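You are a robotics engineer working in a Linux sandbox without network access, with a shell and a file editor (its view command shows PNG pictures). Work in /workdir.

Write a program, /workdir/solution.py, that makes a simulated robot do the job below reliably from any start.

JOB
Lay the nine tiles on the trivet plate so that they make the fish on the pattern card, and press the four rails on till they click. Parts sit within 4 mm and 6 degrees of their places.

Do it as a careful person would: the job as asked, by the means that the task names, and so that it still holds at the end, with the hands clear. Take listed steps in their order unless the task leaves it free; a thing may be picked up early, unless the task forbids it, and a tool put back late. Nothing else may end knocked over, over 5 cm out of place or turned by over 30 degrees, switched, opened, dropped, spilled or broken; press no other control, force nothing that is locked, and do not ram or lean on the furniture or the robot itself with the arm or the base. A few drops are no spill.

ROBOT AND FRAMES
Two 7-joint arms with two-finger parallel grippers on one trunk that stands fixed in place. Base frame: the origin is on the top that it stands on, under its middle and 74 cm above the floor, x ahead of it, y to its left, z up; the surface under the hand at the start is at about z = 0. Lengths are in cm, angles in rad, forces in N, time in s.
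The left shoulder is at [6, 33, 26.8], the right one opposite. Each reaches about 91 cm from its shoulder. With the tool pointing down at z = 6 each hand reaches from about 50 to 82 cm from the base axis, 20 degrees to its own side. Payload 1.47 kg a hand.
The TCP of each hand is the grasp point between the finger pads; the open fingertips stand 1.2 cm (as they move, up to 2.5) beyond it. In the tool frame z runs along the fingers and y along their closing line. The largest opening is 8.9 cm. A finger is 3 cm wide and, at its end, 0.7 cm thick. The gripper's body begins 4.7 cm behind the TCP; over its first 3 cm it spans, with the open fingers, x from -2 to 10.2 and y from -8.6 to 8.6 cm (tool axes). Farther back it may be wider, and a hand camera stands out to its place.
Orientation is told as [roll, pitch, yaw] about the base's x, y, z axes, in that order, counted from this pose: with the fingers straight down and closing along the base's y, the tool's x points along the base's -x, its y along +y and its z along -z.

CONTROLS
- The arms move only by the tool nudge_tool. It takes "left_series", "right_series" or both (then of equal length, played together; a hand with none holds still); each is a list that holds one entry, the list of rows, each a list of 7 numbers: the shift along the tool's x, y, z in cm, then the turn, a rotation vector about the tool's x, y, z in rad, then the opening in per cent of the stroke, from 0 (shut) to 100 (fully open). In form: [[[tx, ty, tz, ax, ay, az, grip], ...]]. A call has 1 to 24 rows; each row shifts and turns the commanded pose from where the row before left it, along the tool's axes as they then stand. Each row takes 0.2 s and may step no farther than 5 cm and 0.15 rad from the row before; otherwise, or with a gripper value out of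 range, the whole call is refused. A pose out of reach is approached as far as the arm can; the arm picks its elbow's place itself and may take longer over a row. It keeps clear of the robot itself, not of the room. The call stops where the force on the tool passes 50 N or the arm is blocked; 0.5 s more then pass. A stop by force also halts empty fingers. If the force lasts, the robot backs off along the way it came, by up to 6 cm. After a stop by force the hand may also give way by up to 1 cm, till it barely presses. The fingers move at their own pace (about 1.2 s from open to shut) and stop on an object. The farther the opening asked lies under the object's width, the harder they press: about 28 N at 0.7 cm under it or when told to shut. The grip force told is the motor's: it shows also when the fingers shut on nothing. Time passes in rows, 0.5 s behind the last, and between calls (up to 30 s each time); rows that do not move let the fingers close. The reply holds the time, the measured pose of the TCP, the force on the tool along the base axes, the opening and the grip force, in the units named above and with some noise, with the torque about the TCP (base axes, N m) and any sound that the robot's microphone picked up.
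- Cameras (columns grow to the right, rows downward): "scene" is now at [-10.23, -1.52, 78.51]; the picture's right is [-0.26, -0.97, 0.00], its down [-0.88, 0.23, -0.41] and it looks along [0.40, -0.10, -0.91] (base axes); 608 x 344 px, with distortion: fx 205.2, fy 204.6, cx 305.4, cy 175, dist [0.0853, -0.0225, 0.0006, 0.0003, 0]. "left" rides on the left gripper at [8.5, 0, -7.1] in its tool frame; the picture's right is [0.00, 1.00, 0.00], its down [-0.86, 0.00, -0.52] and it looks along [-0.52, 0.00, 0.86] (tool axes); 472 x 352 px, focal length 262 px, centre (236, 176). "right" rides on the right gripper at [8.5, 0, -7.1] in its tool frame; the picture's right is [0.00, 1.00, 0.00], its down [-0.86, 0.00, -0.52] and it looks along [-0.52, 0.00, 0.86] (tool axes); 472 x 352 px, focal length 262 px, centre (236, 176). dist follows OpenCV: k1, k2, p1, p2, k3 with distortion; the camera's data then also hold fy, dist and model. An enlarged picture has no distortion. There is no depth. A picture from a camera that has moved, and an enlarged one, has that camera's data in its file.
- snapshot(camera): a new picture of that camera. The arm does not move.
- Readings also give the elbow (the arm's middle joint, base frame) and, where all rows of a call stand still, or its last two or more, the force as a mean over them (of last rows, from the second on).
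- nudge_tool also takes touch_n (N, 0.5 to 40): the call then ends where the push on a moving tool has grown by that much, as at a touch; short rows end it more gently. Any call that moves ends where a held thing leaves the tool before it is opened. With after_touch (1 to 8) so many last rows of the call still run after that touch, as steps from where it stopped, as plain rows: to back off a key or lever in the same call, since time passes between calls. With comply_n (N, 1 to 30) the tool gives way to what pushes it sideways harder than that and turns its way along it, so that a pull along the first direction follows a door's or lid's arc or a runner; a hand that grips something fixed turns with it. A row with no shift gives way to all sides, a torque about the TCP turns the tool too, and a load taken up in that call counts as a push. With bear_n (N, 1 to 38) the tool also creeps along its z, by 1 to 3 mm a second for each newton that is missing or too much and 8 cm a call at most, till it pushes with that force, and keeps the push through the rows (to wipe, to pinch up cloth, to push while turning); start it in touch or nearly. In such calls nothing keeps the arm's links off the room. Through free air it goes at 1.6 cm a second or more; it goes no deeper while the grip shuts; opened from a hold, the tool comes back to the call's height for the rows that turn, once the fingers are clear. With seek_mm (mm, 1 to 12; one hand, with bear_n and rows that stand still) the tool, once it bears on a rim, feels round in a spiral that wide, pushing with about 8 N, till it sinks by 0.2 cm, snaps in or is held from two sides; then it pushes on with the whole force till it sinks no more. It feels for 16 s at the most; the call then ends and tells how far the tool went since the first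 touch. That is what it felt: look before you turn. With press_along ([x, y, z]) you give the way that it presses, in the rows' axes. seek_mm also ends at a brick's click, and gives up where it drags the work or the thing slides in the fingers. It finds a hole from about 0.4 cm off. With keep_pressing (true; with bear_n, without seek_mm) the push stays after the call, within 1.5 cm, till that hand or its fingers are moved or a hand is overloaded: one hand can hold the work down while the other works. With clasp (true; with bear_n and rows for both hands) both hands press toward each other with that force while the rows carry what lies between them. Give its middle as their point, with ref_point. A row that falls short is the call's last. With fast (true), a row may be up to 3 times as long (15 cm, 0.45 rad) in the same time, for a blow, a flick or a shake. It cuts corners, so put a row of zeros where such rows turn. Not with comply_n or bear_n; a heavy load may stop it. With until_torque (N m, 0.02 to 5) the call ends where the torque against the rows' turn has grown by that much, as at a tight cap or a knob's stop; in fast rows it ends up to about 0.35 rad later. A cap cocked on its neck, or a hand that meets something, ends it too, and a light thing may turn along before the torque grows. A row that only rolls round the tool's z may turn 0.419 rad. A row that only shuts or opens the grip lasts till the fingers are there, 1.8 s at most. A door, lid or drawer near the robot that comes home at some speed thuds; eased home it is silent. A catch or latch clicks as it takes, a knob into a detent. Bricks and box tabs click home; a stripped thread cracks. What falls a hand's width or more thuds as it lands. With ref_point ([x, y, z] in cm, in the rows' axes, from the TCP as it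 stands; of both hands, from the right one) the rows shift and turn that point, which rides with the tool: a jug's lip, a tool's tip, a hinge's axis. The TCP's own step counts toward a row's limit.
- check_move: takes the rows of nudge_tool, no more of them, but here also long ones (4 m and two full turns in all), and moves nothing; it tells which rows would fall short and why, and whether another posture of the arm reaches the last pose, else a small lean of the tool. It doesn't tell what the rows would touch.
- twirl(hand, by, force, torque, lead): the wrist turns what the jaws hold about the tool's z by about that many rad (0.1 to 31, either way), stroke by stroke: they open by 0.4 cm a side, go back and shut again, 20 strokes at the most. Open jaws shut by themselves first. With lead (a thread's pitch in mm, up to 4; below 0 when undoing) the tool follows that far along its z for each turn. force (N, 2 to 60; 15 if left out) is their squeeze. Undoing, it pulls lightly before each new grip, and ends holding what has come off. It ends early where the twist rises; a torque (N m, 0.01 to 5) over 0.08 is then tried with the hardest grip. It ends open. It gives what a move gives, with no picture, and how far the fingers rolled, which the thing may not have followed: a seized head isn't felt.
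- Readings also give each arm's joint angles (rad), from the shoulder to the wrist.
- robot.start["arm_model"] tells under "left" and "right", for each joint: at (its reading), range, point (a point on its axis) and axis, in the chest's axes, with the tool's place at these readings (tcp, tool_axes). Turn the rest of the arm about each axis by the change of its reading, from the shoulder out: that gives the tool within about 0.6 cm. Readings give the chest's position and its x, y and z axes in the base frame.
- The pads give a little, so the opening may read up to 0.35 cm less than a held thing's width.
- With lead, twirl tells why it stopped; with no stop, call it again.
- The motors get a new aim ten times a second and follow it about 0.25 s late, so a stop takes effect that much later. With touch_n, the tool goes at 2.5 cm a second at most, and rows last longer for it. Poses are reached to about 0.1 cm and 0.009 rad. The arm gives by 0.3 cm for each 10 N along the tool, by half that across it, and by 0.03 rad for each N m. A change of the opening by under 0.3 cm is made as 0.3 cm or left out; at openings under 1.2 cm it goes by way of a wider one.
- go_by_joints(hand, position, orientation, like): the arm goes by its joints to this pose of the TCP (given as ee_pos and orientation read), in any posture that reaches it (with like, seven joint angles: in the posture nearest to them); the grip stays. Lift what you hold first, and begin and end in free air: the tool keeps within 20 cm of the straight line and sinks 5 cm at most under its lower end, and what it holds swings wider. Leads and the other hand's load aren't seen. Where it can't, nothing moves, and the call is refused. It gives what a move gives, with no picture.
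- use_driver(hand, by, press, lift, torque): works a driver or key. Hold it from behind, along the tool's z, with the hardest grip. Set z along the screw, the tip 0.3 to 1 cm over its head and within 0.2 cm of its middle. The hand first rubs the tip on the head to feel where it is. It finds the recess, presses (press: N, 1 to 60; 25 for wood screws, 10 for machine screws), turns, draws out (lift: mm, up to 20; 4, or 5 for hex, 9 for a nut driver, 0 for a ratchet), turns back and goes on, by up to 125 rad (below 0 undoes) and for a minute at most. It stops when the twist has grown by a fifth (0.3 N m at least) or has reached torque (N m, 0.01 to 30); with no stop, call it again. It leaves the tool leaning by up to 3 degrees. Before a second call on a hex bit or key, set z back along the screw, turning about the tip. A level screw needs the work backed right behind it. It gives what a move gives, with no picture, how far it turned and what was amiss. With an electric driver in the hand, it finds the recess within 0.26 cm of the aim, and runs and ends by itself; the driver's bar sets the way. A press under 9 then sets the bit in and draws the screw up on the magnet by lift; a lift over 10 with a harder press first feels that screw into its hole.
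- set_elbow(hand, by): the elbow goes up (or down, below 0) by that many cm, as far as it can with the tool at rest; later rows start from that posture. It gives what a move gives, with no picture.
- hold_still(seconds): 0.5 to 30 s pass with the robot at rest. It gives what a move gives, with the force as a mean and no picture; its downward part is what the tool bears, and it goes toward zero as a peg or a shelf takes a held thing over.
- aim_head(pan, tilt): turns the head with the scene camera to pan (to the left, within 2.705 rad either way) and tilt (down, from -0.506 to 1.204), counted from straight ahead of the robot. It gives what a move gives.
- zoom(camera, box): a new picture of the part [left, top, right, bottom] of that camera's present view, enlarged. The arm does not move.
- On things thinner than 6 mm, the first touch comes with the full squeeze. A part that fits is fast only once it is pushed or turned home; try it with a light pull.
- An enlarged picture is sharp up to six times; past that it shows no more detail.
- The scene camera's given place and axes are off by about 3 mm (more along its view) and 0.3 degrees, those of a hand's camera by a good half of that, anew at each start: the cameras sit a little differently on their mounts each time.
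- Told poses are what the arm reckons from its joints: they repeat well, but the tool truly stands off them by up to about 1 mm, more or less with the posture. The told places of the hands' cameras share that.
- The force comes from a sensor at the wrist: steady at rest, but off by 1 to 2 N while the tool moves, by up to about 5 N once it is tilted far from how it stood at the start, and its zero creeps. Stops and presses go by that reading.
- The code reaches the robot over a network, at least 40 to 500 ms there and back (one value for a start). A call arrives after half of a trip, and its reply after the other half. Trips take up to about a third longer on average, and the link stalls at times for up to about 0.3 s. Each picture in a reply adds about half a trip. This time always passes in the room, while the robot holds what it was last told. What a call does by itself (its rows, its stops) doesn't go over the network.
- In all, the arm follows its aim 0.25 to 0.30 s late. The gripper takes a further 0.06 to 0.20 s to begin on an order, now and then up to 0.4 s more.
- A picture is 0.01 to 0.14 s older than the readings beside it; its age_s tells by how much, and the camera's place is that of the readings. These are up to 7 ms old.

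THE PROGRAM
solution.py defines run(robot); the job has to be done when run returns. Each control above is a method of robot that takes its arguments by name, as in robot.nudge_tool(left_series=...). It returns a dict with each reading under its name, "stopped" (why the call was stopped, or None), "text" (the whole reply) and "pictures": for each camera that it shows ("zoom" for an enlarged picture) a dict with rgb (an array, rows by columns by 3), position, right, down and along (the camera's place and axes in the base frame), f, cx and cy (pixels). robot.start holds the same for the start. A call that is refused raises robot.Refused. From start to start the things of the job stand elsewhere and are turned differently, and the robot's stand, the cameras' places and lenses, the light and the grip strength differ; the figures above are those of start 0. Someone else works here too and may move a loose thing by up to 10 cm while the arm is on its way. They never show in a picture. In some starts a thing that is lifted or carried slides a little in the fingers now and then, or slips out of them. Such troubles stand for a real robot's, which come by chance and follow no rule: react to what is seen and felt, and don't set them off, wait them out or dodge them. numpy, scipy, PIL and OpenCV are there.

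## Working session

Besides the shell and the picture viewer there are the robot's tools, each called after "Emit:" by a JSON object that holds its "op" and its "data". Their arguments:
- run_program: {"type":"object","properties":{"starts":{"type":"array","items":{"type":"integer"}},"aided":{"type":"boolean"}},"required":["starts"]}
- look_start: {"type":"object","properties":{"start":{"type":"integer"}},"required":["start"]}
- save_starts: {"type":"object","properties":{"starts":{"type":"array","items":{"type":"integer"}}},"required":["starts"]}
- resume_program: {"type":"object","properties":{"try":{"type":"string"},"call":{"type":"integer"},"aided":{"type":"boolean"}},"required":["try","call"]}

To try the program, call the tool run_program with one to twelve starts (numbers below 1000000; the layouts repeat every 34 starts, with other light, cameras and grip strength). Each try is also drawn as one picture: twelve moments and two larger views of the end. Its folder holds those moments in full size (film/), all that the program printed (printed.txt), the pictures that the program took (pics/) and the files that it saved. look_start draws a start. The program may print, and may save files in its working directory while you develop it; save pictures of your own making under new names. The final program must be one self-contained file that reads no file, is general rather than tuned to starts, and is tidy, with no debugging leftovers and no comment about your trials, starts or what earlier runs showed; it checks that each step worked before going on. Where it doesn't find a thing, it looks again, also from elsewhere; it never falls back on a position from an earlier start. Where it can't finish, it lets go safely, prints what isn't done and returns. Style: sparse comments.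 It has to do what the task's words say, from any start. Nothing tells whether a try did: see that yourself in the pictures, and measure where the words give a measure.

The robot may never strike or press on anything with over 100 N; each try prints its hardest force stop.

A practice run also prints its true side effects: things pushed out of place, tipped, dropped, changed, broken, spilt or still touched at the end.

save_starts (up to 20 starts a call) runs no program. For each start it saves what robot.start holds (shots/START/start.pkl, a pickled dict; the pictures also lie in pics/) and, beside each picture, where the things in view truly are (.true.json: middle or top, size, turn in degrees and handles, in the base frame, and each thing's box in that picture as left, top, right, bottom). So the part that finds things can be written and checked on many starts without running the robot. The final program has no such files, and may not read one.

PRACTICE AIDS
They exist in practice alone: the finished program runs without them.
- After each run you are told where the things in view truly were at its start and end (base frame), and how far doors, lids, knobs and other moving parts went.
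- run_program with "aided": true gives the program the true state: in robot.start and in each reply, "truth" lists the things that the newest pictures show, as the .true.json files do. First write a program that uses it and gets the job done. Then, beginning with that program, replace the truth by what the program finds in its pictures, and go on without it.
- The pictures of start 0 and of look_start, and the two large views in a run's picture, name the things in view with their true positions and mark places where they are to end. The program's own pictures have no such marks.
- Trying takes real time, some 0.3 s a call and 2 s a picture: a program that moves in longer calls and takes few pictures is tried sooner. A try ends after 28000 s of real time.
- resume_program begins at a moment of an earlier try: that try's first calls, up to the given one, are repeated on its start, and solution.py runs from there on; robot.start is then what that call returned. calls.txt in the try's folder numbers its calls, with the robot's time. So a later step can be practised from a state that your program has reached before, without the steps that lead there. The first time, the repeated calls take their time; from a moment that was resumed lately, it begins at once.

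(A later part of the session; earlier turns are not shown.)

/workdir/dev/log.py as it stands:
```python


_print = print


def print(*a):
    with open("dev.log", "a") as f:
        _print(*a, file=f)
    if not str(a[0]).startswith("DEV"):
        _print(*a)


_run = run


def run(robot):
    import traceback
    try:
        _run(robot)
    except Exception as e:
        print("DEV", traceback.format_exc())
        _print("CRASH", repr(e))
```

Emit:
{"op": "run_program", "data": {"starts": [75,74,76,79]}}

```text
start 75: the program ran to its end; ended at 1158 s after 637 calls; force stops 0; side effects: none; picture: runs/029_start75/film.png
truly, at the start (base frame, cm): trivet plate middle [34.9, -16.5, 1.0], turned 96.0 degrees; sgraffito tile middle [8.5, 7.8, 0.6], turned -54.0 degrees; sgraffito tile middle [20.1, 7.5, 0.6], turned -65.0 degrees; sgraffito tile middle [10.3, -3.5, 0.6], turned 45.0 degrees; sgraffito tile middle [17.0, -18.5, 0.6], turned -130.0 degrees; sgraffito tile middle [5.4, -23.7, 0.6], turned 180.0 degrees; sgraffito tile middle [39.1, 27.6, 0.6], turned 18.0 degrees; sgraffito tile middle [30.1, 11.3, 0.6], turned 8.0 degrees; long rail middle [35.6, 12.1, 0.6], turned -90.0 degrees; short rail middle [42.5, 7.2, 0.6], turned -170.0 degrees; long rail middle [34.0, -42.1, 0.6], turned 101.0 degrees; short rail middle [50.2, -46.5, 0.6], turned 34.0 degrees; pattern card middle [59.2, -15.9, 13.3], turned -89.0 degrees
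truly, at the end (base frame, cm): trivet plate middle [34.9, -16.5, 1.0], turned 96.0 degrees; sgraffito tile middle [32.3, -21.9, 1.5], turned 96.0 degrees; sgraffito tile middle [31.9, -16.9, 1.5], turned 95.0 degrees; sgraffito tile middle [31.2, -11.9, 1.5], turned 96.0 degrees; sgraffito tile middle [37.3, -21.4, 1.5], turned 96.0 degrees; sgraffito tile middle [36.8, -16.4, 1.5], turned 95.0 degrees; sgraffito tile middle [36.3, -11.4, 1.5], turned 96.0 degrees; sgraffito tile middle [42.3, -20.8, 1.5], turned 95.0 degrees; sgraffito tile middle [41.8, -15.8, 1.5], turned 95.0 degrees; sgraffito tile middle [41.3, -10.8, 1.5], turned 96.0 degrees; long rail middle [28.0, -17.2, 1.5], turned -84.0 degrees; short rail middle [35.9, -7.6, 1.5], turned -84.0 degrees; long rail middle [45.4, -15.5, 1.5], turned 96.0 degrees; short rail middle [37.6, -25.0, 1.5], turned 96.0 degrees
Setback: the plate is not where it was seen.
Setback: tile 5 is not in the fingers.
Setback: tile 2 does not sit well in the fingers.
Setback: the plate is not where it was seen.
Setback: tile 1 is not in the fingers.
Setback: tile 1 is not in the fingers.
Setback: tile 3 is not in the fingers.
Setback: tile 9 is not in the fingers.
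Setback: the plate is not where it was seen.
The fish is laid and the four rails are pressed on.

start 74: the program ran to its end; ended at 749 s after 404 calls; force stops 0; side effects: none; picture: runs/029_start74/film.png
truly, at the start (base frame, cm): trivet plate middle [37.7, -18.0, 1.0], turned -45.0 degrees; sgraffito tile middle [35.1, -51.0, 0.6], turned 153.0 degrees; sgraffito tile middle [24.7, -6.4, 0.6], turned 40.0 degrees; sgraffito tile middle [16.0, 0.6, 0.6], turned 129.0 degrees; sgraffito tile middle [51.4, -33.0, 0.6], turned 90.0 degrees; sgraffito tile middle [13.9, -12.5, 0.6], turned 37.0 degrees; sgraffito tile middle [59.7, -16.2, 0.6], turned -76.0 degrees; sgraffito tile middle [68.1, -25.0, 0.6], turned -116.0 degrees; sgraffito tile middle [6.8, -21.1, 0.6], turned 28.0 degrees; sgraffito tile middle [20.0, -29.6, 0.6], turned -136.0 degrees; long rail middle [27.1, 1.8, 0.6], turned -40.0 degrees; short rail middle [35.5, 11.0, 0.6], turned 115.0 degrees; long rail middle [67.0, -39.8, 0.6], turned -52.0 degrees; short rail middle [50.4, -5.3, 0.6], turned -128.0 degrees; pattern card middle [64.2, 0.5, 13.3], turned -44.0 degrees
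truly, at the end (base frame, cm): trivet plate middle [37.7, -18.0, 1.0], turned -45.0 degrees; sgraffito tile middle [36.4, -12.2, 1.5], turned -45.0 degrees; sgraffito tile middle [39.9, -15.7, 1.5], turned -45.0 degrees; sgraffito tile middle [43.5, -19.2, 1.5], turned -45.0 degrees; sgraffito tile middle [32.9, -15.8, 1.5], turned -44.0 degrees; sgraffito tile middle [36.5, -19.3, 1.5], turned -45.0 degrees; sgraffito tile middle [40.1, -22.9, 1.5], turned -45.0 degrees; sgraffito tile middle [29.3, -19.4, 1.5], turned -45.0 degrees; sgraffito tile middle [32.9, -22.9, 1.5], turned -45.0 degrees; sgraffito tile middle [36.5, -26.4, 1.5], turned -45.0 degrees; long rail middle [30.3, -25.5, 1.5], turned -45.0 degrees; short rail middle [42.7, -25.5, 1.5], turned 135.0 degrees; long rail middle [42.6, -13.1, 1.5], turned -45.0 degrees; short rail middle [30.3, -13.2, 1.5], turned -45.0 degrees
Setback: the plate is not where it was seen.
Setback: the fingers did not get down round tile 2.
Setback: tile 8 is not in the fingers.
Setback: the plate is not where it was seen.
Setback: a short rail is not where it was seen.
The fish is laid and the four rails are pressed on.

start 76: the program ran to its end; ended at 873 s after 466 calls; force stops 0; side effects: none; picture: runs/029_start76/film.png
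truly, at the start (base frame, cm): trivet plate middle [33.4, -11.8, 1.0], turned -37.0 degrees; sgraffito tile middle [51.6, -28.6, 0.6], turned -144.0 degrees; sgraffito tile middle [24.0, -31.9, 0.6], turned -151.0 degrees; sgraffito tile middle [17.8, -24.0, 0.6], turned -62.0 degrees; sgraffito tile middle [14.5, -4.9, 0.6], turned -99.0 degrees; sgraffito tile middle [45.2, -23.9, 0.6], turned 173.0 degrees; sgraffito tile middle [36.6, -45.0, 0.6], turned -113.0 degrees; sgraffito tile middle [-1.8, -9.8, 0.6], turned 44.0 degrees; sgraffito tile middle [14.0, 17.7, 0.6], turned 91.0 degrees; long rail middle [24.8, 7.6, 0.6], turned 38.0 degrees; short rail middle [26.5, 24.8, 0.6], turned -179.0 degrees; long rail middle [55.4, -22.0, 0.6], turned -39.0 degrees; short rail middle [54.7, -8.9, 0.6], turned -135.0 degrees; pattern card middle [54.1, 10.2, 13.3], turned -47.0 degrees
truly, at the end (base frame, cm): trivet plate middle [33.4, -11.8, 1.0], turned -37.0 degrees; sgraffito tile middle [31.3, -6.2, 1.5], turned -37.0 degrees; sgraffito tile middle [35.2, -9.3, 1.5], turned -37.0 degrees; sgraffito tile middle [39.4, -12.2, 1.5], turned -37.0 degrees; sgraffito tile middle [28.3, -10.3, 1.5], turned -38.0 degrees; sgraffito tile middle [32.3, -13.3, 1.5], turned -37.0 degrees; sgraffito tile middle [36.4, -16.2, 1.5], turned -37.0 degrees; sgraffito tile middle [25.2, -14.2, 1.5], turned -37.0 degrees; sgraffito tile middle [29.3, -17.3, 1.5], turned -37.0 degrees; sgraffito tile middle [33.4, -20.2, 1.5], turned -37.0 degrees; long rail middle [27.0, -20.2, 1.5], turned 143.0 degrees; short rail middle [39.2, -18.5, 1.5], turned 143.0 degrees; long rail middle [37.6, -6.3, 1.5], turned -37.0 degrees; short rail middle [25.3, -7.9, 1.5], turned 142.0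 degrees
Setback: the plate is not where it was seen.
Setback: the plate is not where it was seen.
Setback: the plate is not where it was seen.
Setback: the plate is not where it was seen.
The fish is laid and the four rails are pressed on.

start 79: the program ran to its end; ended at 888 s after 488 calls; force stops 0; side effects: none; picture: runs/029_start79/film.png
truly, at the start (base frame, cm): trivet plate middle [29.5, -11.9, 1.0], turned 2.0 degrees; sgraffito tile middle [35.2, -50.6, 0.6], turned -17.0 degrees; sgraffito tile middle [23.2, 20.4, 0.6], turned 115.0 degrees; sgraffito tile middle [34.7, 24.8, 0.6], turned -41.0 degrees; sgraffito tile middle [30.0, -40.8, 0.6], turned 88.0 degrees; sgraffito tile middle [34.6, 9.7, 0.6], turned -70.0 degrees; sgraffito tile middle [45.0, -19.5, 0.6], turned -154.0 degrees; sgraffito tile middle [10.5, -19.5, 0.6], turned -114.0 degrees; sgraffito tile middle [11.5, -1.7, 0.6], turned 46.0 degrees; sgraffito tile middle [34.6, 33.4, 0.6], turned -137.0 degrees; long rail middle [46.2, 5.5, 0.6], turned -88.0 degrees; short rail middle [54.5, 22.0, 0.6], turned 24.0 degrees; long rail middle [44.1, -37.6, 0.6], turned -82.0 degrees; short rail middle [55.8, -42.2, 0.6], turned 50.0 degrees; pattern card middle [61.6, -9.7, 13.3], turned -90.0 degrees
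truly, at the end (base frame, cm): trivet plate middle [29.5, -11.9, 1.0], turned 2.0 degrees; sgraffito tile middle [24.2, -8.8, 1.5], turned 2.0 degrees; sgraffito tile middle [29.3, -8.8, 1.5], turned 2.0 degrees; sgraffito tile middle [34.3, -8.5, 1.5], turned 2.0 degrees; sgraffito tile middle [24.4, -13.9, 1.5], turned 3.0 degrees; sgraffito tile middle [29.5, -13.8, 1.5], turned 2.0 degrees; sgraffito tile middle [34.5, -13.5, 1.5], turned 2.0 degrees; sgraffito tile middle [24.8, -19.0, 1.5], turned 2.0 degrees; sgraffito tile middle [29.9, -18.8, 1.5], turned 2.0 degrees; sgraffito tile middle [34.9, -18.5, 1.5], turned 2.0 degrees; long rail middle [29.3, -5.0, 1.5], turned 2.0 degrees; short rail middle [38.3, -13.4, 1.5], turned 2.0 degrees; long rail middle [29.9, -22.4, 1.5], turned 2.0 degrees; short rail middle [20.9, -14.0, 1.5], turned -178.0 degrees
Setback: the plate is not where it was seen.
Setback: the plate is not where it was seen.
Setback: the plate is not where it was seen.
The fish is laid and the four rails are pressed on.
```

```bash
cd /workdir && cat dev/build.sh && dev/build.sh final && wc -l solution.py && grep -n DEV solution.py; python -m pyflakes solution.py; ls runs | tail -8
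```

```text
#!/bin/bash
cd /workdir
if [ "$1" = final ]; then cat src/*.py | grep -v '# DEV$' > solution.py; else cat src/*.py dev/log.py "$@" > solution.py; fi
python -m pyflakes solution.py 2>/dev/null; python -c "import ast;ast.parse(open('/workdir/solution.py').read())"; wc -l solution.py
2056 solution.py
2056 solution.py
028_start80
028_start81
028_start83
028_start93
029_start74
029_start75
029_start76
029_start79
python3.13: No module named pyflakes
```

```bash
cd /workdir && sed -n 1,520p solution.py
```

```text
"""Lays the nine tiles on the trivet plate after the pattern card and presses the four rails on."""
import heapq
import itertools
from collections import Counter, namedtuple

import cv2
import numpy as np
from scipy import ndimage
from scipy.optimize import least_squares
from scipy.spatial import ConvexHull
from scipy.spatial.transform import Rotation

HANDS = ("left", "right")
DOWN = np.diag([-1.0, 1.0, -1.0])
UP = np.array([0.0, 0.0, 1.0])
STROKE, FINGER_HALF = 8.89, 1.5
CAMERA_AT = np.array([8.5, 0.0, -7.1])
CAMERA_TILT = 0.543

# Balls over the links: which frame, along the link, along the joint's axis, radius.
LINK_BALLS = [(0, -7, 0, 5.2), (0, 0, 1.5, 5.8), (1, 0, 7.5, 5.6), (1, 6, 7.5, 5.4), (1, 13, 7, 5.2), (1, 14, 1, 5.2),
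              (1, 19, 0, 5.2), (1, 25, 0, 5.4), (2, 0, -1.5, 5.6), (4, 0, -8.0, 5.2), (3, -31, -7.5, 5.2),
              (3, -26, -4, 5.4), (3, -20, 0, 4.8), (3, -14, 0, 4.6), (5, -8, 3, 5.0), (5, 0, 5.5, 4.8),
              (5, 0, -1, 5.2), (6, 0, 0, 5.0)]
LINK_RADII = np.array([b[3] for b in LINK_BALLS])

CARD_LEAN = np.radians(30)
CARD_FOOT, CARD_HALF, CARD_TOP, CARD_BACK = -9.9, 21.0, 27.0, 10.0
CARD_PICTURE, CARD_SCALE = (-7.5, 14.0), 1.15
BORDER, FACE_SCALE = 7.06, 0.993
PATTERN_SCALE, PATTERN_HALF = 25, 195
SQUARE = np.array([(-1, -1), (1, -1), (1, 1), (-1, 1)], float)
TABLE_LOW, TABLE_HIGH = (-25, -85), (95, 85)

LEVEL, RAISED, ANYHOW = [0, 1, 5], [0, 1, 2, 5], [0, 1, 2, 3, 4, 5]

THICKNESS, TILE_SIDE, PITCH = 1.2, 5.0, 5.1
CELLS = np.array([(x, y) for y in (1, 0, -1) for x in (-1, 0, 1)], float)
PLATE_HALF, PLATE_TOP, PIN_LINE = 9.8, 0.9, 8.75
LAID_TOP = PLATE_TOP + THICKNESS
RAIL_WIDTH, HOLE_RADIUS = 2.1, 0.35
RAIL_HALF, RAIL_HOLES = (7.65, 9.8), (5.05, 6.05)
PINS = np.vstack([SQUARE * (PIN_LINE, RAIL_HOLES[0]), SQUARE * (RAIL_HOLES[1], PIN_LINE)])


def wrap(a):
    return (a + np.pi) % (2 * np.pi) - np.pi


def unit(a):
    return np.array([np.cos(a), np.sin(a)])


def turn2(a):
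    return np.array([[np.cos(a), -np.sin(a)], [np.sin(a), np.cos(a)]])


def turn3(a):
    return Rotation.from_rotvec([0, 0, a]).as_matrix()


def compose(a, b):
    """Planar pose b, given in the frame a, in the frame that a is given in."""
    return np.r_[a[:2] + turn2(a[2]) @ np.asarray(b[:2]), wrap(a[2] + b[2])]


def relative(a, b):
    return np.r_[turn2(-a[2]) @ (np.asarray(b[:2]) - a[:2]), wrap(b[2] - a[2])]


def tool_axes(yaw, pitch=0.0):
    """Tool axes for a yaw about the vertical and a pitch about the closing line."""
    yaw, pitch = np.broadcast_arrays(yaw, pitch)
    angles = np.stack([pitch.ravel(), yaw.ravel()], 1)
    return (Rotation.from_euler("yz", angles).as_matrix() @ DOWN).reshape(yaw.shape + (3, 3))


def tip_length(opening):
    """How far the fingertips stand beyond the TCP."""
    return float(np.interp(opening, [0, 0.8, 2.1, 3.6, 5.0, 6.2, 7.6, 8.9],
                           [2.44, 2.48, 2.51, 2.45, 2.27, 2.05, 1.69, 1.19]))


def box_distance(d):
    return np.linalg.norm(np.maximum(d, 0), axis=-1) + np.minimum(d.max(-1), 0)


def segment_distance(points, a, b):
    ab = b - a
    t = np.clip((points - a) @ ab / max(ab @ ab, 1e-9), 0, 1)
    return np.linalg.norm(points - a - t[..., None] * ab, axis=-1)


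def gripper_balls(opening):
    """Balls (x, y, z, radius) in the tool frame that cover the gripper and its camera."""
    knuckle = np.interp(opening, [0, 2.7, 5.5, 8.9], [5.2, 6.5, 7.6, 8.7])
    knuckle_z = np.interp(opening, [0, 2.7, 5.5, 8.9], [-4.0, -4.6, -5.4, -6.9])
    tip = tip_length(opening)
    balls = [(9.4, 0, -8.1, 2.3), (6.2, 0, -10.5, 1.0), (-4.2, 0, -9.0, 1.9), (-4.2, 0, -10.8, 1.9),
             (0, 0, -16.5, 4.1), (0, 0, -19.5, 4.3), (0, 0, -24.0, 4.8), (0, 0, -27.0, 4.8), (0, -4.2, -16.7, 1.5)]
    for s in (-1, 1):
        balls += [(0, s * (knuckle - 0.9), knuckle_z, 1.2), (0, s * (opening / 2 + 1.0), tip - 4.0, 1.7),
                  (0, s * (opening / 2 + 0.5), tip - 1.4, 1.5), (0, s * 2.0, -9.0, 3.3), (0, s * 1.3, -13.0, 3.8)]
        balls += [(x, s * y, -5.9, 1.4) for x in (-1.5, 1.5) for y in (1.3, 3.8)]
    return np.array(balls, float)


class Arm:
    """Kinematics of one arm, for many postures at once."""

    def __init__(self, start, hand):
        model = start["arm_model"][hand]
        chest, origin = np.array(start["chest axes"]).T, np.array(start["chest position"])
        self.zero = np.array(model["at"])
        self.low, self.high = np.array(model["range"]).T
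        self.points = np.array(model["point"]) @ chest.T + origin
        axes = np.array(model["axis"]) @ chest.T
        self.axes = axes / np.linalg.norm(axes, axis=1)[:, None]
        self.cross = np.array([np.cross(np.eye(3), a) for a in self.axes])
        self.tcp = chest @ model["tcp"] + origin
        self.tool = Rotation.from_matrix(chest @ np.array(model["tool_axes"]).T).as_matrix()
        self.base = self.points[0, :2]
        self.sense = np.sign(self.axes[0, 2])

    def forward(self, q):
        q = np.atleast_2d(q)
        d = (q - self.zero)[..., None, None]
        steps = np.eye(3) + np.sin(d) * self.cross + (1 - np.cos(d)) * (self.cross @ self.cross)
        R, t = np.tile(np.eye(3), (len(q), 1, 1)), np.zeros((len(q), 3))
        points, axes = np.empty((2, len(q), 7, 3))
        for i in range(7):
            points[:, i], axes[:, i] = R @ self.points[i] + t, R @ self.axes[i]
            R = R @ steps[:, i]
            t = points[:, i] - R @ self.points[i]
        return R @ self.tcp + t, R @ self.tool, points, axes

    def inverse(self, q, p, R, rounds):
        """Least joint motion from q toward the poses; also tells which were reached."""
        for k in range(rounds + 1):
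            at, axes_now, points, axes = self.forward(q)
            turn = Rotation.from_matrix(R @ axes_now.transpose(0, 2, 1)).as_rotvec()
            error = np.concatenate([(p - at) / 30, turn], 1)
            if k == rounds or np.abs(error).max() < 5e-4:
                return q, np.abs(error).max(1) < 4e-3
            J = np.concatenate([np.cross(axes, at[:, None] - points) / 30, axes], 2)
            JJ = J.transpose(0, 2, 1) @ J + 5e-4 * np.eye(6)
            dq = (J @ np.linalg.solve(JJ, error[..., None]))[..., 0]
            dq *= np.minimum(1, 0.5 / (np.abs(dq).max(1, keepdims=True) + 1e-9))
            q = np.clip(q + dq, self.low + 0.03, self.high - 0.03)

    def postures(self, p, R):
        """Distinct postures that reach a pose."""
        offset = p[:2] - self.base
        azimuth = self.sense * np.arctan2(offset[1], offset[0])
        lean = np.interp(np.linalg.norm(offset), [25, 45, 75], [-0.4, 0.2, 1.0])
        seeds = [(azimuth, lean, 0, 2.0, 0, 1.0, 0)]
        seeds += [(azimuth + s * u, side, -s * u, 2.0, 0, 1.0, 0) for s in (-1, 1)
                  for u, side in ((0.4, lean), (0.8, lean), (0.5, 0.6), (1.0, 0.5), (1.0, 1.0), (1.5, 0.4), (1.5, 0.9))]
        q = np.array(seeds, float)
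        q[:, 0] = np.clip(wrap(q[:, 0]), -3, 3)
        twist = self.forward(q)[1].transpose(0, 2, 1) @ R
        roll = np.arctan2(twist[:, 1, 0] - twist[:, 0, 1], twist[:, 0, 0] + twist[:, 1, 1])
        q[:, 6] = roll * np.sign(self.axes[6] @ self.tool[:, 2])
        other = q[np.abs(q[:, 6]) > 2.0] * [1, 1, 1, 1, 1, 1, -1]
        q, reached = self.inverse(np.vstack([q, other]), p, R, 25)
        found = []
        for one in q[reached]:
            if all(np.abs(one - f).max() > 0.2 for f in found):
                found.append(one)
        return np.array(found).reshape(-1, 7)

    def strain(self, q):
        """Grows toward the joints' ends, with a swung elbow and with a stretched arm."""
        margin = np.minimum(q - self.low, self.high - q)
        return (8 * np.maximum(0.3 - margin, 0).sum(-1) + 0.8 * np.abs(q[..., 4])
                + 0.15 * np.abs(q[..., 2]) + 7 * np.maximum(1.0 - q[..., 3], 0))

    def balls(self, q):
        """Centres of the balls that cover the links (radii in LINK_BALLS), and the tool's pose."""
        p, R, points, axes = self.forward(q)
        upper = self.sense * axes[:, 2]
        fore = self.sense * axes[:, 4]
        frames = ((points[:, 0], np.broadcast_to(UP, p.shape), axes[:, 1]), (points[:, 0], upper, axes[:, 1]),
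                  (points[:, 3], upper, axes[:, 3]), (points[:, 4], fore, axes[:, 3]),
                  (points[:, 3], fore, axes[:, 3]), (points[:, 4], fore, axes[:, 5]),
                  (p - 24.7 * R[:, :, 2], -R[:, :, 2], axes[:, 5]))
        centres = [frames[k][0] + along * frames[k][1] + self.sense * side * frames[k][2]
                   for k, along, side, _ in LINK_BALLS]
        return np.stack(centres, 1), p, R


class Room:
    """What the arms have to keep clear of: the card, the wall behind it, the camera post and each other."""

    def __init__(self, start):
        self.arms = {h: Arm(start, h) for h in HANDS}
        self.joints = {h: np.array(start[h + "_joint angles"]) for h in HANDS}
        self.card = self.rest = None

    def place_card(self, card):
        self.card = card
        self.rest = self.rest or {h: self.resting_posture(h) for h in HANDS}

    def card_distance(self, points):
        local = (points[..., :2] - self.card[:2]) @ turn2(self.card[2])
        front = (CARD_FOOT - local[..., 1]) * np.cos(CARD_LEAN) + points[..., 2] * np.sin(CARD_LEAN)
        face = np.maximum(front, points[..., 2] - CARD_TOP)
        card = box_distance(np.stack([face, np.abs(local[..., 0]) - CARD_HALF], -1))
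        wall = CARD_BACK - 0.08 * np.abs(local[..., 0]) - local[..., 1]
        return np.minimum(card, wall)

    @staticmethod
    def post_distance(points):
        foot = box_distance(np.stack([np.linalg.norm(points[..., :2], axis=-1) - 5.0, points[..., 2] - 4.2], -1))
        bracket = box_distance(np.abs(points - [-3.1, 0, 8.9]) - [10.8, 2.7, 1.2])
        neck = segment_distance(points, np.array([0, 0, 5.0]), np.array([0, 0, 6.0])) - 3.5
        pole = segment_distance(points, np.array([0, 0, 10.0]), np.array([-16.0, 0, 72])) - 2.2
        head = np.linalg.norm(points - [-14, 0, 78], axis=-1) - 10
        return np.minimum.reduce([foot, bracket, neck, pole, head])

    def fixed_distance(self, points):
        columns = [segment_distance(points, np.r_[arm.base, 0], np.r_[arm.base, 20]) - 6.2 for arm in self.arms.values()]
        return np.minimum.reduce([self.card_distance(points), self.post_distance(points), *columns])

    def body_balls(self, hand, q, opening):
        links, p, R = self.arms[hand].balls(q)
        balls = gripper_balls(opening)
        tool = p[:, None] + balls[:, :3] @ R.transpose(0, 2, 1)
        return np.concatenate([links, tool], 1), np.r_[LINK_RADII, balls[:, 3]]

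    def clearance(self, hand, q, opening, others):
        """Free space round the arm in each posture: to the room, and to the robot itself with the other arm so posed."""
        points, radii = self.body_balls(hand, q, opening)
        links, upper = len(LINK_RADII), 8
        room = (points[:, :links + 1, 2] - radii[:links + 1] - 1).min(1)
        slack = np.where(np.arange(len(radii)) < links, 1.5, 0)
        room = np.minimum(room, (self.card_distance(points) - radii - slack).min(1))
        body = self.post_distance(points)
        for h, arm in self.arms.items():
            column = segment_distance(points, np.r_[arm.base, 0], np.r_[arm.base, 20]) - 4.8
            if h == hand:
                column[:, :upper] = np.inf
                gaps = np.linalg.norm(points[:, links - 4:, None] - points[:, None, :upper], axis=-1)
                column[:, links - 4:] = np.minimum(column[:, links - 4:], (gaps - LINK_RADII[:upper]).min(-1))
            else:
                centres, sizes = self.body_balls(h, others[h], STROKE)
                squares = (points ** 2).sum(-1)[..., None] + (centres[0] ** 2).sum(-1) - 2 * points @ centres[0].T
                column = np.minimum(column, (np.sqrt(np.maximum(squares, 0)) - sizes).min(-1))
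            body = np.minimum(body, column)
        return room, (body - radii).min(1)

    def resting_posture(self, hand):
        """Hand held high and out of the way: swung round to the back, or leaning back where the wall stands close."""
        arm = self.arms[hand]
        side = np.sign(arm.base[1])
        swung = [(first, -0.2, arm.sense * side * azimuth - first, 0.7, 0, np.pi - 0.9, 1.5)
                 for first in np.linspace(-2.8, 2.8, 29) for azimuth in np.arange(1.0, 2.7, 0.2)]
        leaning = [(-arm.sense * side * azimuth, -0.8, 0, 1.6, 0, np.pi - 0.8, 1.5) for azimuth in np.arange(0, 1.5, 0.15)]
        q = np.array([posture for posture in swung if abs(posture[2]) < 2.8] + leaning)
        working = np.array([-arm.sense * side * 0.9, 0, 0, 1.6, 0, np.pi - 1.6, 0])
        way = np.linspace(working, q, 8)[2:]
        points, radii = self.body_balls(hand, way.reshape(-1, 7), STROKE)
        wall = (self.card_distance(points) - radii).min(1).reshape(len(way), -1)
        bulge = (points[-len(q):, 3, :2] - arm.base) @ unit(-side * 0.9)
        cost = (np.maximum(10 - wall[-1], 0) + 5 * np.maximum(4 - wall.min(0), 0) + np.abs(q[:, 0] + q[:, 2])
                + np.where(q[:, 1] < -0.5, 6, np.maximum(bulge, -5) + 0.5 * np.abs(q[:, [0, 2]]).sum(1)))
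        return q[cost.argmin()]


class View:
    """A picture with its camera; `mount` corrects a hand camera's place, in the tool's axes."""

    def __init__(self, picture, tool=None, opening=None, mount=None):
        self.rgb = np.asarray(picture["rgb"], np.float32)
        self.told = (np.array(picture["position"], float),
                     Rotation.from_matrix([picture["right"], picture["down"], picture["along"]]).as_matrix())
        self.position, self.axes = self.told
        self.f = picture["f"]
        self.centre = np.array([picture["cx"], picture["cy"]]) - 0.5
        self.tool = tool
        soft = cv2.GaussianBlur(self.rgb, (0, 0), 0.6) + 4
        self.blue = np.log(soft[..., 2] / soft[..., 0])
        self.red = soft[..., 0]
        self.light = soft.mean(2)
        self.cool = 1.55 * soft[..., 2] - soft[..., 0]
        self.open = np.ones(self.red.shape, np.float32)
        self.open[:2] = self.open[-2:] = self.open[:, :2] = self.open[:, -2:] = 0
        if tool is not None:
            self.remount(mount)
            self.hide_fingers(opening)

    def remount(self, mount):
        R = self.tool[1]
        self.position = self.told[0] + R @ mount[:3]
        self.axes = self.told[1] @ Rotation.from_rotvec(-R @ mount[3:]).as_matrix()

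    def hide(self, corners):
        outline = cv2.convexHull(np.clip(self.project(corners), -5000, 5000).astype(np.int32))
        cv2.fillConvexPoly(self.open, outline, 0)

    def hide_fingers(self, opening):
        p, R = self.tool
        tip, inner = tip_length(opening), opening / 2 - 0.15
        for s in (-1, 1):
            for x, y, z in (((-1.7, 1.7), (inner, inner + 1.0), (tip + 0.15, tip - 1.2)),
                            ((-1.7, 1.7), (inner, inner + 1.6), (tip - 0.9, tip - 4.0)),
                            ((-1.8, 1.8), (inner - 0.2, inner + 2.6), (tip - 3.3, -4.7))):
                self.hide(p + np.array(list(itertools.product(x, s * np.array(y), z))) @ R.T)

    def project(self, points):
        local = (points - self.position) @ self.axes.T
        return self.f * local[..., :2] / np.maximum(local[..., 2:], 1e-2) + self.centre

    def on_level(self, pixels, z):
        flat = (np.asarray(pixels, float) - self.centre) / self.f
        rays = np.concatenate([flat, np.ones_like(flat[..., :1])], -1) @ self.axes
        return self.position + rays * ((z - self.position[2]) / np.minimum(rays[..., 2], -1e-3))[..., None]

    def sample(self, image, points):
        return pick_pixels(image, self.project(points))

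    def sees(self, points):
        return self.sample(self.open, points) > 0.99

    def pixel_size(self, point):
        ray = point - self.position
        return abs(ray @ self.axes[2]) / self.f

    def plan_view(self, z, scale, centre, half):
        """Pixels that show a square of the level z from above, and the places they stand for."""
        steps = np.arange(-int(half * scale), int(half * scale) + 1) / scale
        places = np.stack(np.meshgrid(centre[0] + steps, centre[1] + steps), -1)
        return np.clip(self.project(at_height(places, z)), -99, 9999).astype(np.float32), places

    def footprint(self):
        """Middle and half size of a square of the table that holds what the picture shows."""
        h, w = self.red.shape
        corners = np.clip(self.on_level([(0, 0), (w, 0), (0, h), (w, h)], 0)[:, :2], TABLE_LOW, TABLE_HIGH)
        return (corners.min(0) + corners.max(0)) / 2, np.ptp(corners, axis=0).max() / 2


def at_height(places, z):
    places = np.asarray(places, float)
    return np.concatenate([places, np.broadcast_to(z, places.shape[:-1])[..., None]], -1)


def placed(pose, points):
    """Points of a thing (x, y and height) in the base frame, for its planar pose."""
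    return points @ turn3(pose[2]).T + [pose[0], pose[1], 0]


def flat_pose(centre, axes):
    return np.r_[centre[:2], np.arctan2(axes[1, 0], axes[0, 0])]


def displaced(centre, axes, free, x):
    """A frame moved along and turned about its own axes; `free` tells which of those six x holds."""
    full = np.zeros(6)
    full[free] = x
    return centre + axes @ full[:3], axes @ Rotation.from_rotvec(full[3:] / 2.5).as_matrix()


def pick_pixels(image, pixels):
    return ndimage.map_coordinates(image, [pixels[..., 1], pixels[..., 0]], order=1)


def remap(image, pixels):
    return cv2.remap(image, pixels, None, cv2.INTER_LINEAR)


def find_edges(view, image, points, normals, reach, least):
    """Where the image rises most steeply along each normal: pixels, their directions and which were found."""
    pixels = view.project(points)
    ways = view.project(points + 0.01 * normals) - pixels
    along = view.project(points + 0.01 * np.cross(normals, UP)) - pixels
    across = along[:, ::-1] * [1, -1] / (np.linalg.norm(along, axis=1, keepdims=True) + 1e-9)
    across *= np.sign((across * ways).sum(1, keepdims=True))
    span = np.maximum(reach * np.abs((across * ways).sum(1)) / 0.01, 2.0)
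    half = int(min(np.percentile(span, 90), 40) * 2) + 3
    steps = np.arange(-half, half + 1) / 2
    line = pixels[:, None] + steps[:, None] * across[:, None]
    side = across[:, None, ::-1] * [1, -1]
    profile = sum(pick_pixels(image, line + k * side) for k in (-1, 0, 1)) / 3
    slope = ndimage.gaussian_filter1d(profile, 1.6, axis=1, order=1, mode="nearest") * 2
    usable = ndimage.minimum_filter1d(pick_pixels(view.open, line), 9, axis=1) > 0.99
    peaks = (slope[:, 1:-1] >= slope[:, :-2]) & (slope[:, 1:-1] > slope[:, 2:])
    peaks &= usable[:, 1:-1] & (np.abs(steps[1:-1]) <= span[:, None])
    k = (slope[:, 1:-1] * peaks).argmax(1) + 1
    rows = np.arange(len(k))
    a, b, c = slope[rows, k - 1], slope[rows, k], slope[rows, k + 1]
    offset = steps[k] + 0.25 * (a - c) / np.minimum(a - 2 * b + c, -1e-9)
    return pixels + offset[:, None] * across, across, peaks[rows, k - 1] & (b > least)


def edge_misfit(view, points, found):
    pixels, across, good = found
    return ((view.project(points[good]) - pixels[good]) * across[good]).sum(1)


def box_outline(view, pose, half, heights, spacing):
    """Points and normals of an upright box's outline against what lies round it, in the box's own frame."""
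    eye = relative(pose, np.r_[view.position[:2], 0])
    points, normals = [], []
    for axis, sign in itertools.product((0, 1), (-1, 1)):
        run = half[1 - axis] - 0.3
        side = np.zeros((max(int(2 * run / spacing), 5), 3))
        side[:, axis], side[:, 1 - axis] = sign * half[axis], np.linspace(-run, run, len(side))
        side[:, 2] = heights[0] if sign * eye[axis] > half[axis] else heights[1]
        points.append(side)
        normals.append(np.tile(sign * np.eye(3)[axis], (len(side), 1)))
    return np.vstack(points), np.vstack(normals)


def card_point(card, x, up):
    """A point of the card's face, from its picture's middle, in the sizes of the real trivet."""
    slope = CARD_PICTURE[1] + CARD_SCALE * np.asarray(up, float)
    local = np.stack(np.broadcast_arrays(CARD_PICTURE[0] + CARD_SCALE * np.asarray(x, float),
                                         CARD_FOOT + slope * np.sin(CARD_LEAN), slope * np.cos(CARD_LEAN)), -1)
    return placed(card, local)


def find_card(view):
    """The card's pose and the corners of its blue picture in the view, or None."""
    level = max(0.35, 0.5 * np.percentile(view.blue, 99.5))
    gap = 2 * int(view.f / 250) + 3
    mask = cv2.morphologyEx((view.blue > level).astype(np.uint8), cv2.MORPH_CLOSE, np.ones((gap, gap), np.uint8))
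    model = card_point(np.zeros(3), *(1.5 * PITCH * SQUARE).T)
    best = None
    for contour in cv2.findContours(mask, cv2.RETR_EXTERNAL, cv2.CHAIN_APPROX_SIMPLE)[0]:
        hull = cv2.convexHull(contour)
        if cv2.contourArea(hull) < (10 * view.f / 100) ** 2 or len(hull) < 4:
            continue
        quad = cv2.approxPolyN(hull.astype(np.float32), 4).reshape(4, 2)
        for order, k in itertools.product((1, -1), range(4)):
            corners = np.roll(quad[::order], k, 0)
            seen = view.on_level(corners, model[:, 2])[:, :2]
            a, b = (model[:, :2] - model[:, :2].mean(0)) @ [1, 1j], (seen - seen.mean(0)) @ [1, 1j]
            yaw = np.angle(b @ a.conj())
            if np.abs(a * np.exp(1j * yaw) - b).max() > 5:
                continue
            fit = least_squares(lambda x: (view.project(placed(x, model)) - corners).ravel(),
                                np.r_[seen.mean(0) - turn2(yaw) @ model[:, :2].mean(0), yaw])
            error = np.abs(fit.fun).max() * view.pixel_size(np.r_[seen.mean(0), 12])
            if error < 2.5 and (best is None or error < best[0]):
                best = error, fit.x, corners
    return best and best[1:]


def read_pattern(view, corners):
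    """The card's picture seen square on: 0 for the glaze, 1 for the scratched lines. None if it isn't whole."""
    def mapped(H, places):
        return cv2.perspectiveTransform(places.reshape(1, -1, 2), H).reshape(places.shape)

    H = cv2.getPerspectiveTransform(np.float32(1.5 * PITCH * SQUARE), np.float32(corners))
    run = np.linspace(-6.5, 6.5, 40)
    for reach in (0.4, 0.25, 0.25):
        steps = np.linspace(-reach, reach, 41)
        lines = []
        for k in range(4):
            side = np.stack(np.broadcast_arrays(run[:, None], -BORDER + steps), -1) @ turn2(k * np.pi / 2).T
            profile = pick_pixels(view.red, mapped(H, side))
            weight = np.maximum(profile - (profile.min(1) + profile.max(1))[:, None] / 2, 0) + 1e-6
            ridge = (side * weight[..., None]).sum(1) / weight.sum(1)[:, None]
            dx, dy, x, y = cv2.fitLine(np.float32(ridge), cv2.DIST_L1, 0, 1e-3, 1e-3).ravel()
            if np.percentile(np.abs((ridge - [x, y]) @ [-dy, dx]), 85) > 0.08 and reach < 0.3:
                return None
            lines.append(np.cross([x, y, 1], [x + dx, y + dy, 1]))
        meets = np.array([np.cross(lines[k - 1], lines[k]) for k in range(4)], float)
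        H = cv2.getPerspectiveTransform(np.float32(BORDER * SQUARE), np.float32(mapped(H, meets[:, :2] / meets[:, 2:])))
    steps = np.arange(-PATTERN_HALF, PATTERN_HALF + 1) / PATTERN_SCALE
    pixels = mapped(H, np.stack(np.meshgrid(steps, steps), -1)).astype(np.float32)
    red = cv2.remap(view.rgb[..., 0], pixels, None, cv2.INTER_CUBIC)
    low, high = np.percentile(red, [25, 90])
    return np.clip((red - low) / (high - low), -0.1, 1.2)


class TileFinder:
    """Finds and tells the tiles by the nine fields of the card's picture."""
    SCALE, ANGLES = 5, np.radians(np.arange(0, 360, 10))

    def __init__(self, pattern):
        steps = np.arange(-2.36 * PATTERN_SCALE, 2.36 * PATTERN_SCALE + 1) / PATTERN_SCALE
        self.inner = np.stack(np.meshgrid(steps, steps), -1)
        self.faces = [pick_pixels(pattern, (self.inner + PITCH * cell) * PATTERN_SCALE + PATTERN_HALF) for cell in CELLS]
        self.radius = int(3.4 * self.SCALE)
        steps = np.arange(-self.radius, self.radius + 1) / self.SCALE
        window = np.stack(np.meshgrid(steps, steps), -1).reshape(-1, 2)
        local = np.array([window @ turn2(a) for a in self.ANGLES])
        self.masks = (np.abs(local).max(-1) < 2.3).astype(np.float32)
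        shapes = np.array([pick_pixels(self.blurred(k, 0.17), (local + 2.36) * PATTERN_SCALE) for k in range(9)])
        shapes = (shapes - ((shapes * self.masks).sum(-1) / self.masks.sum(-1))[..., None]) * self.masks
        self.shapes = (shapes / np.linalg.norm(shapes, axis=-1, keepdims=True)).astype(np.float32)

    def blurred(self, tile, sigma):
        return ndimage.gaussian_filter(self.faces[tile], sigma * PATTERN_SCALE, mode="nearest")

    def guesses(self, view, place, z, reach, tiles):
        """The best coarse pose near a place for each of the tiles, best first."""
        pixels, places = view.plan_view(z, self.SCALE, place, reach + self.radius / self.SCALE)
        blur = np.sqrt(max((0.17 / view.pixel_size(np.r_[place, z])) ** 2 - 1, 0.1))
        tone = remap(cv2.GaussianBlur(100 * np.exp(-np.maximum(view.blue, -0.3)), (0, 0), blur), pixels)
        size = 2 * self.radius + 1
        patches = np.lib.stride_tricks.sliding_window_view(tone, (size, size)).reshape(-1, size * size)
        spread = patches ** 2 @ self.masks.T - (patches @ self.masks.T) ** 2 / self.masks.sum(1)
        spread = np.sqrt(np.maximum(spread, 0) + 25 * self.masks.sum(1))
        middles = places[self.radius:-self.radius, self.radius:-self.radius].reshape(-1, 2)
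        found = []
        for tile in tiles:
            scores = patches @ self.shapes[tile].T / spread
            for _ in range(1 if len(tiles) > 1 else 4):
                i, a = np.unravel_index(scores.argmax(), scores.shape)
                found.append((scores[i, a], tile, np.r_[middles[i], wrap(self.ANGLES[a])]))
                scores[np.linalg.norm(middles - middles[i], axis=1) < 1.5] = 0
        return sorted(found, key=lambda g: -g[0])

    def fit(self, view, tile, centre, axes, free, blurs=(0.2, 0.0)):
        """Fits a tile's face, moving the `free` ones of x, y, z and the turns about them. Gives centre, axes, match."""
        pixel = view.pixel_size(centre)
        flat = FACE_SCALE * self.inner[::2, ::2].reshape(-1, 2)
        match = 0.0
```

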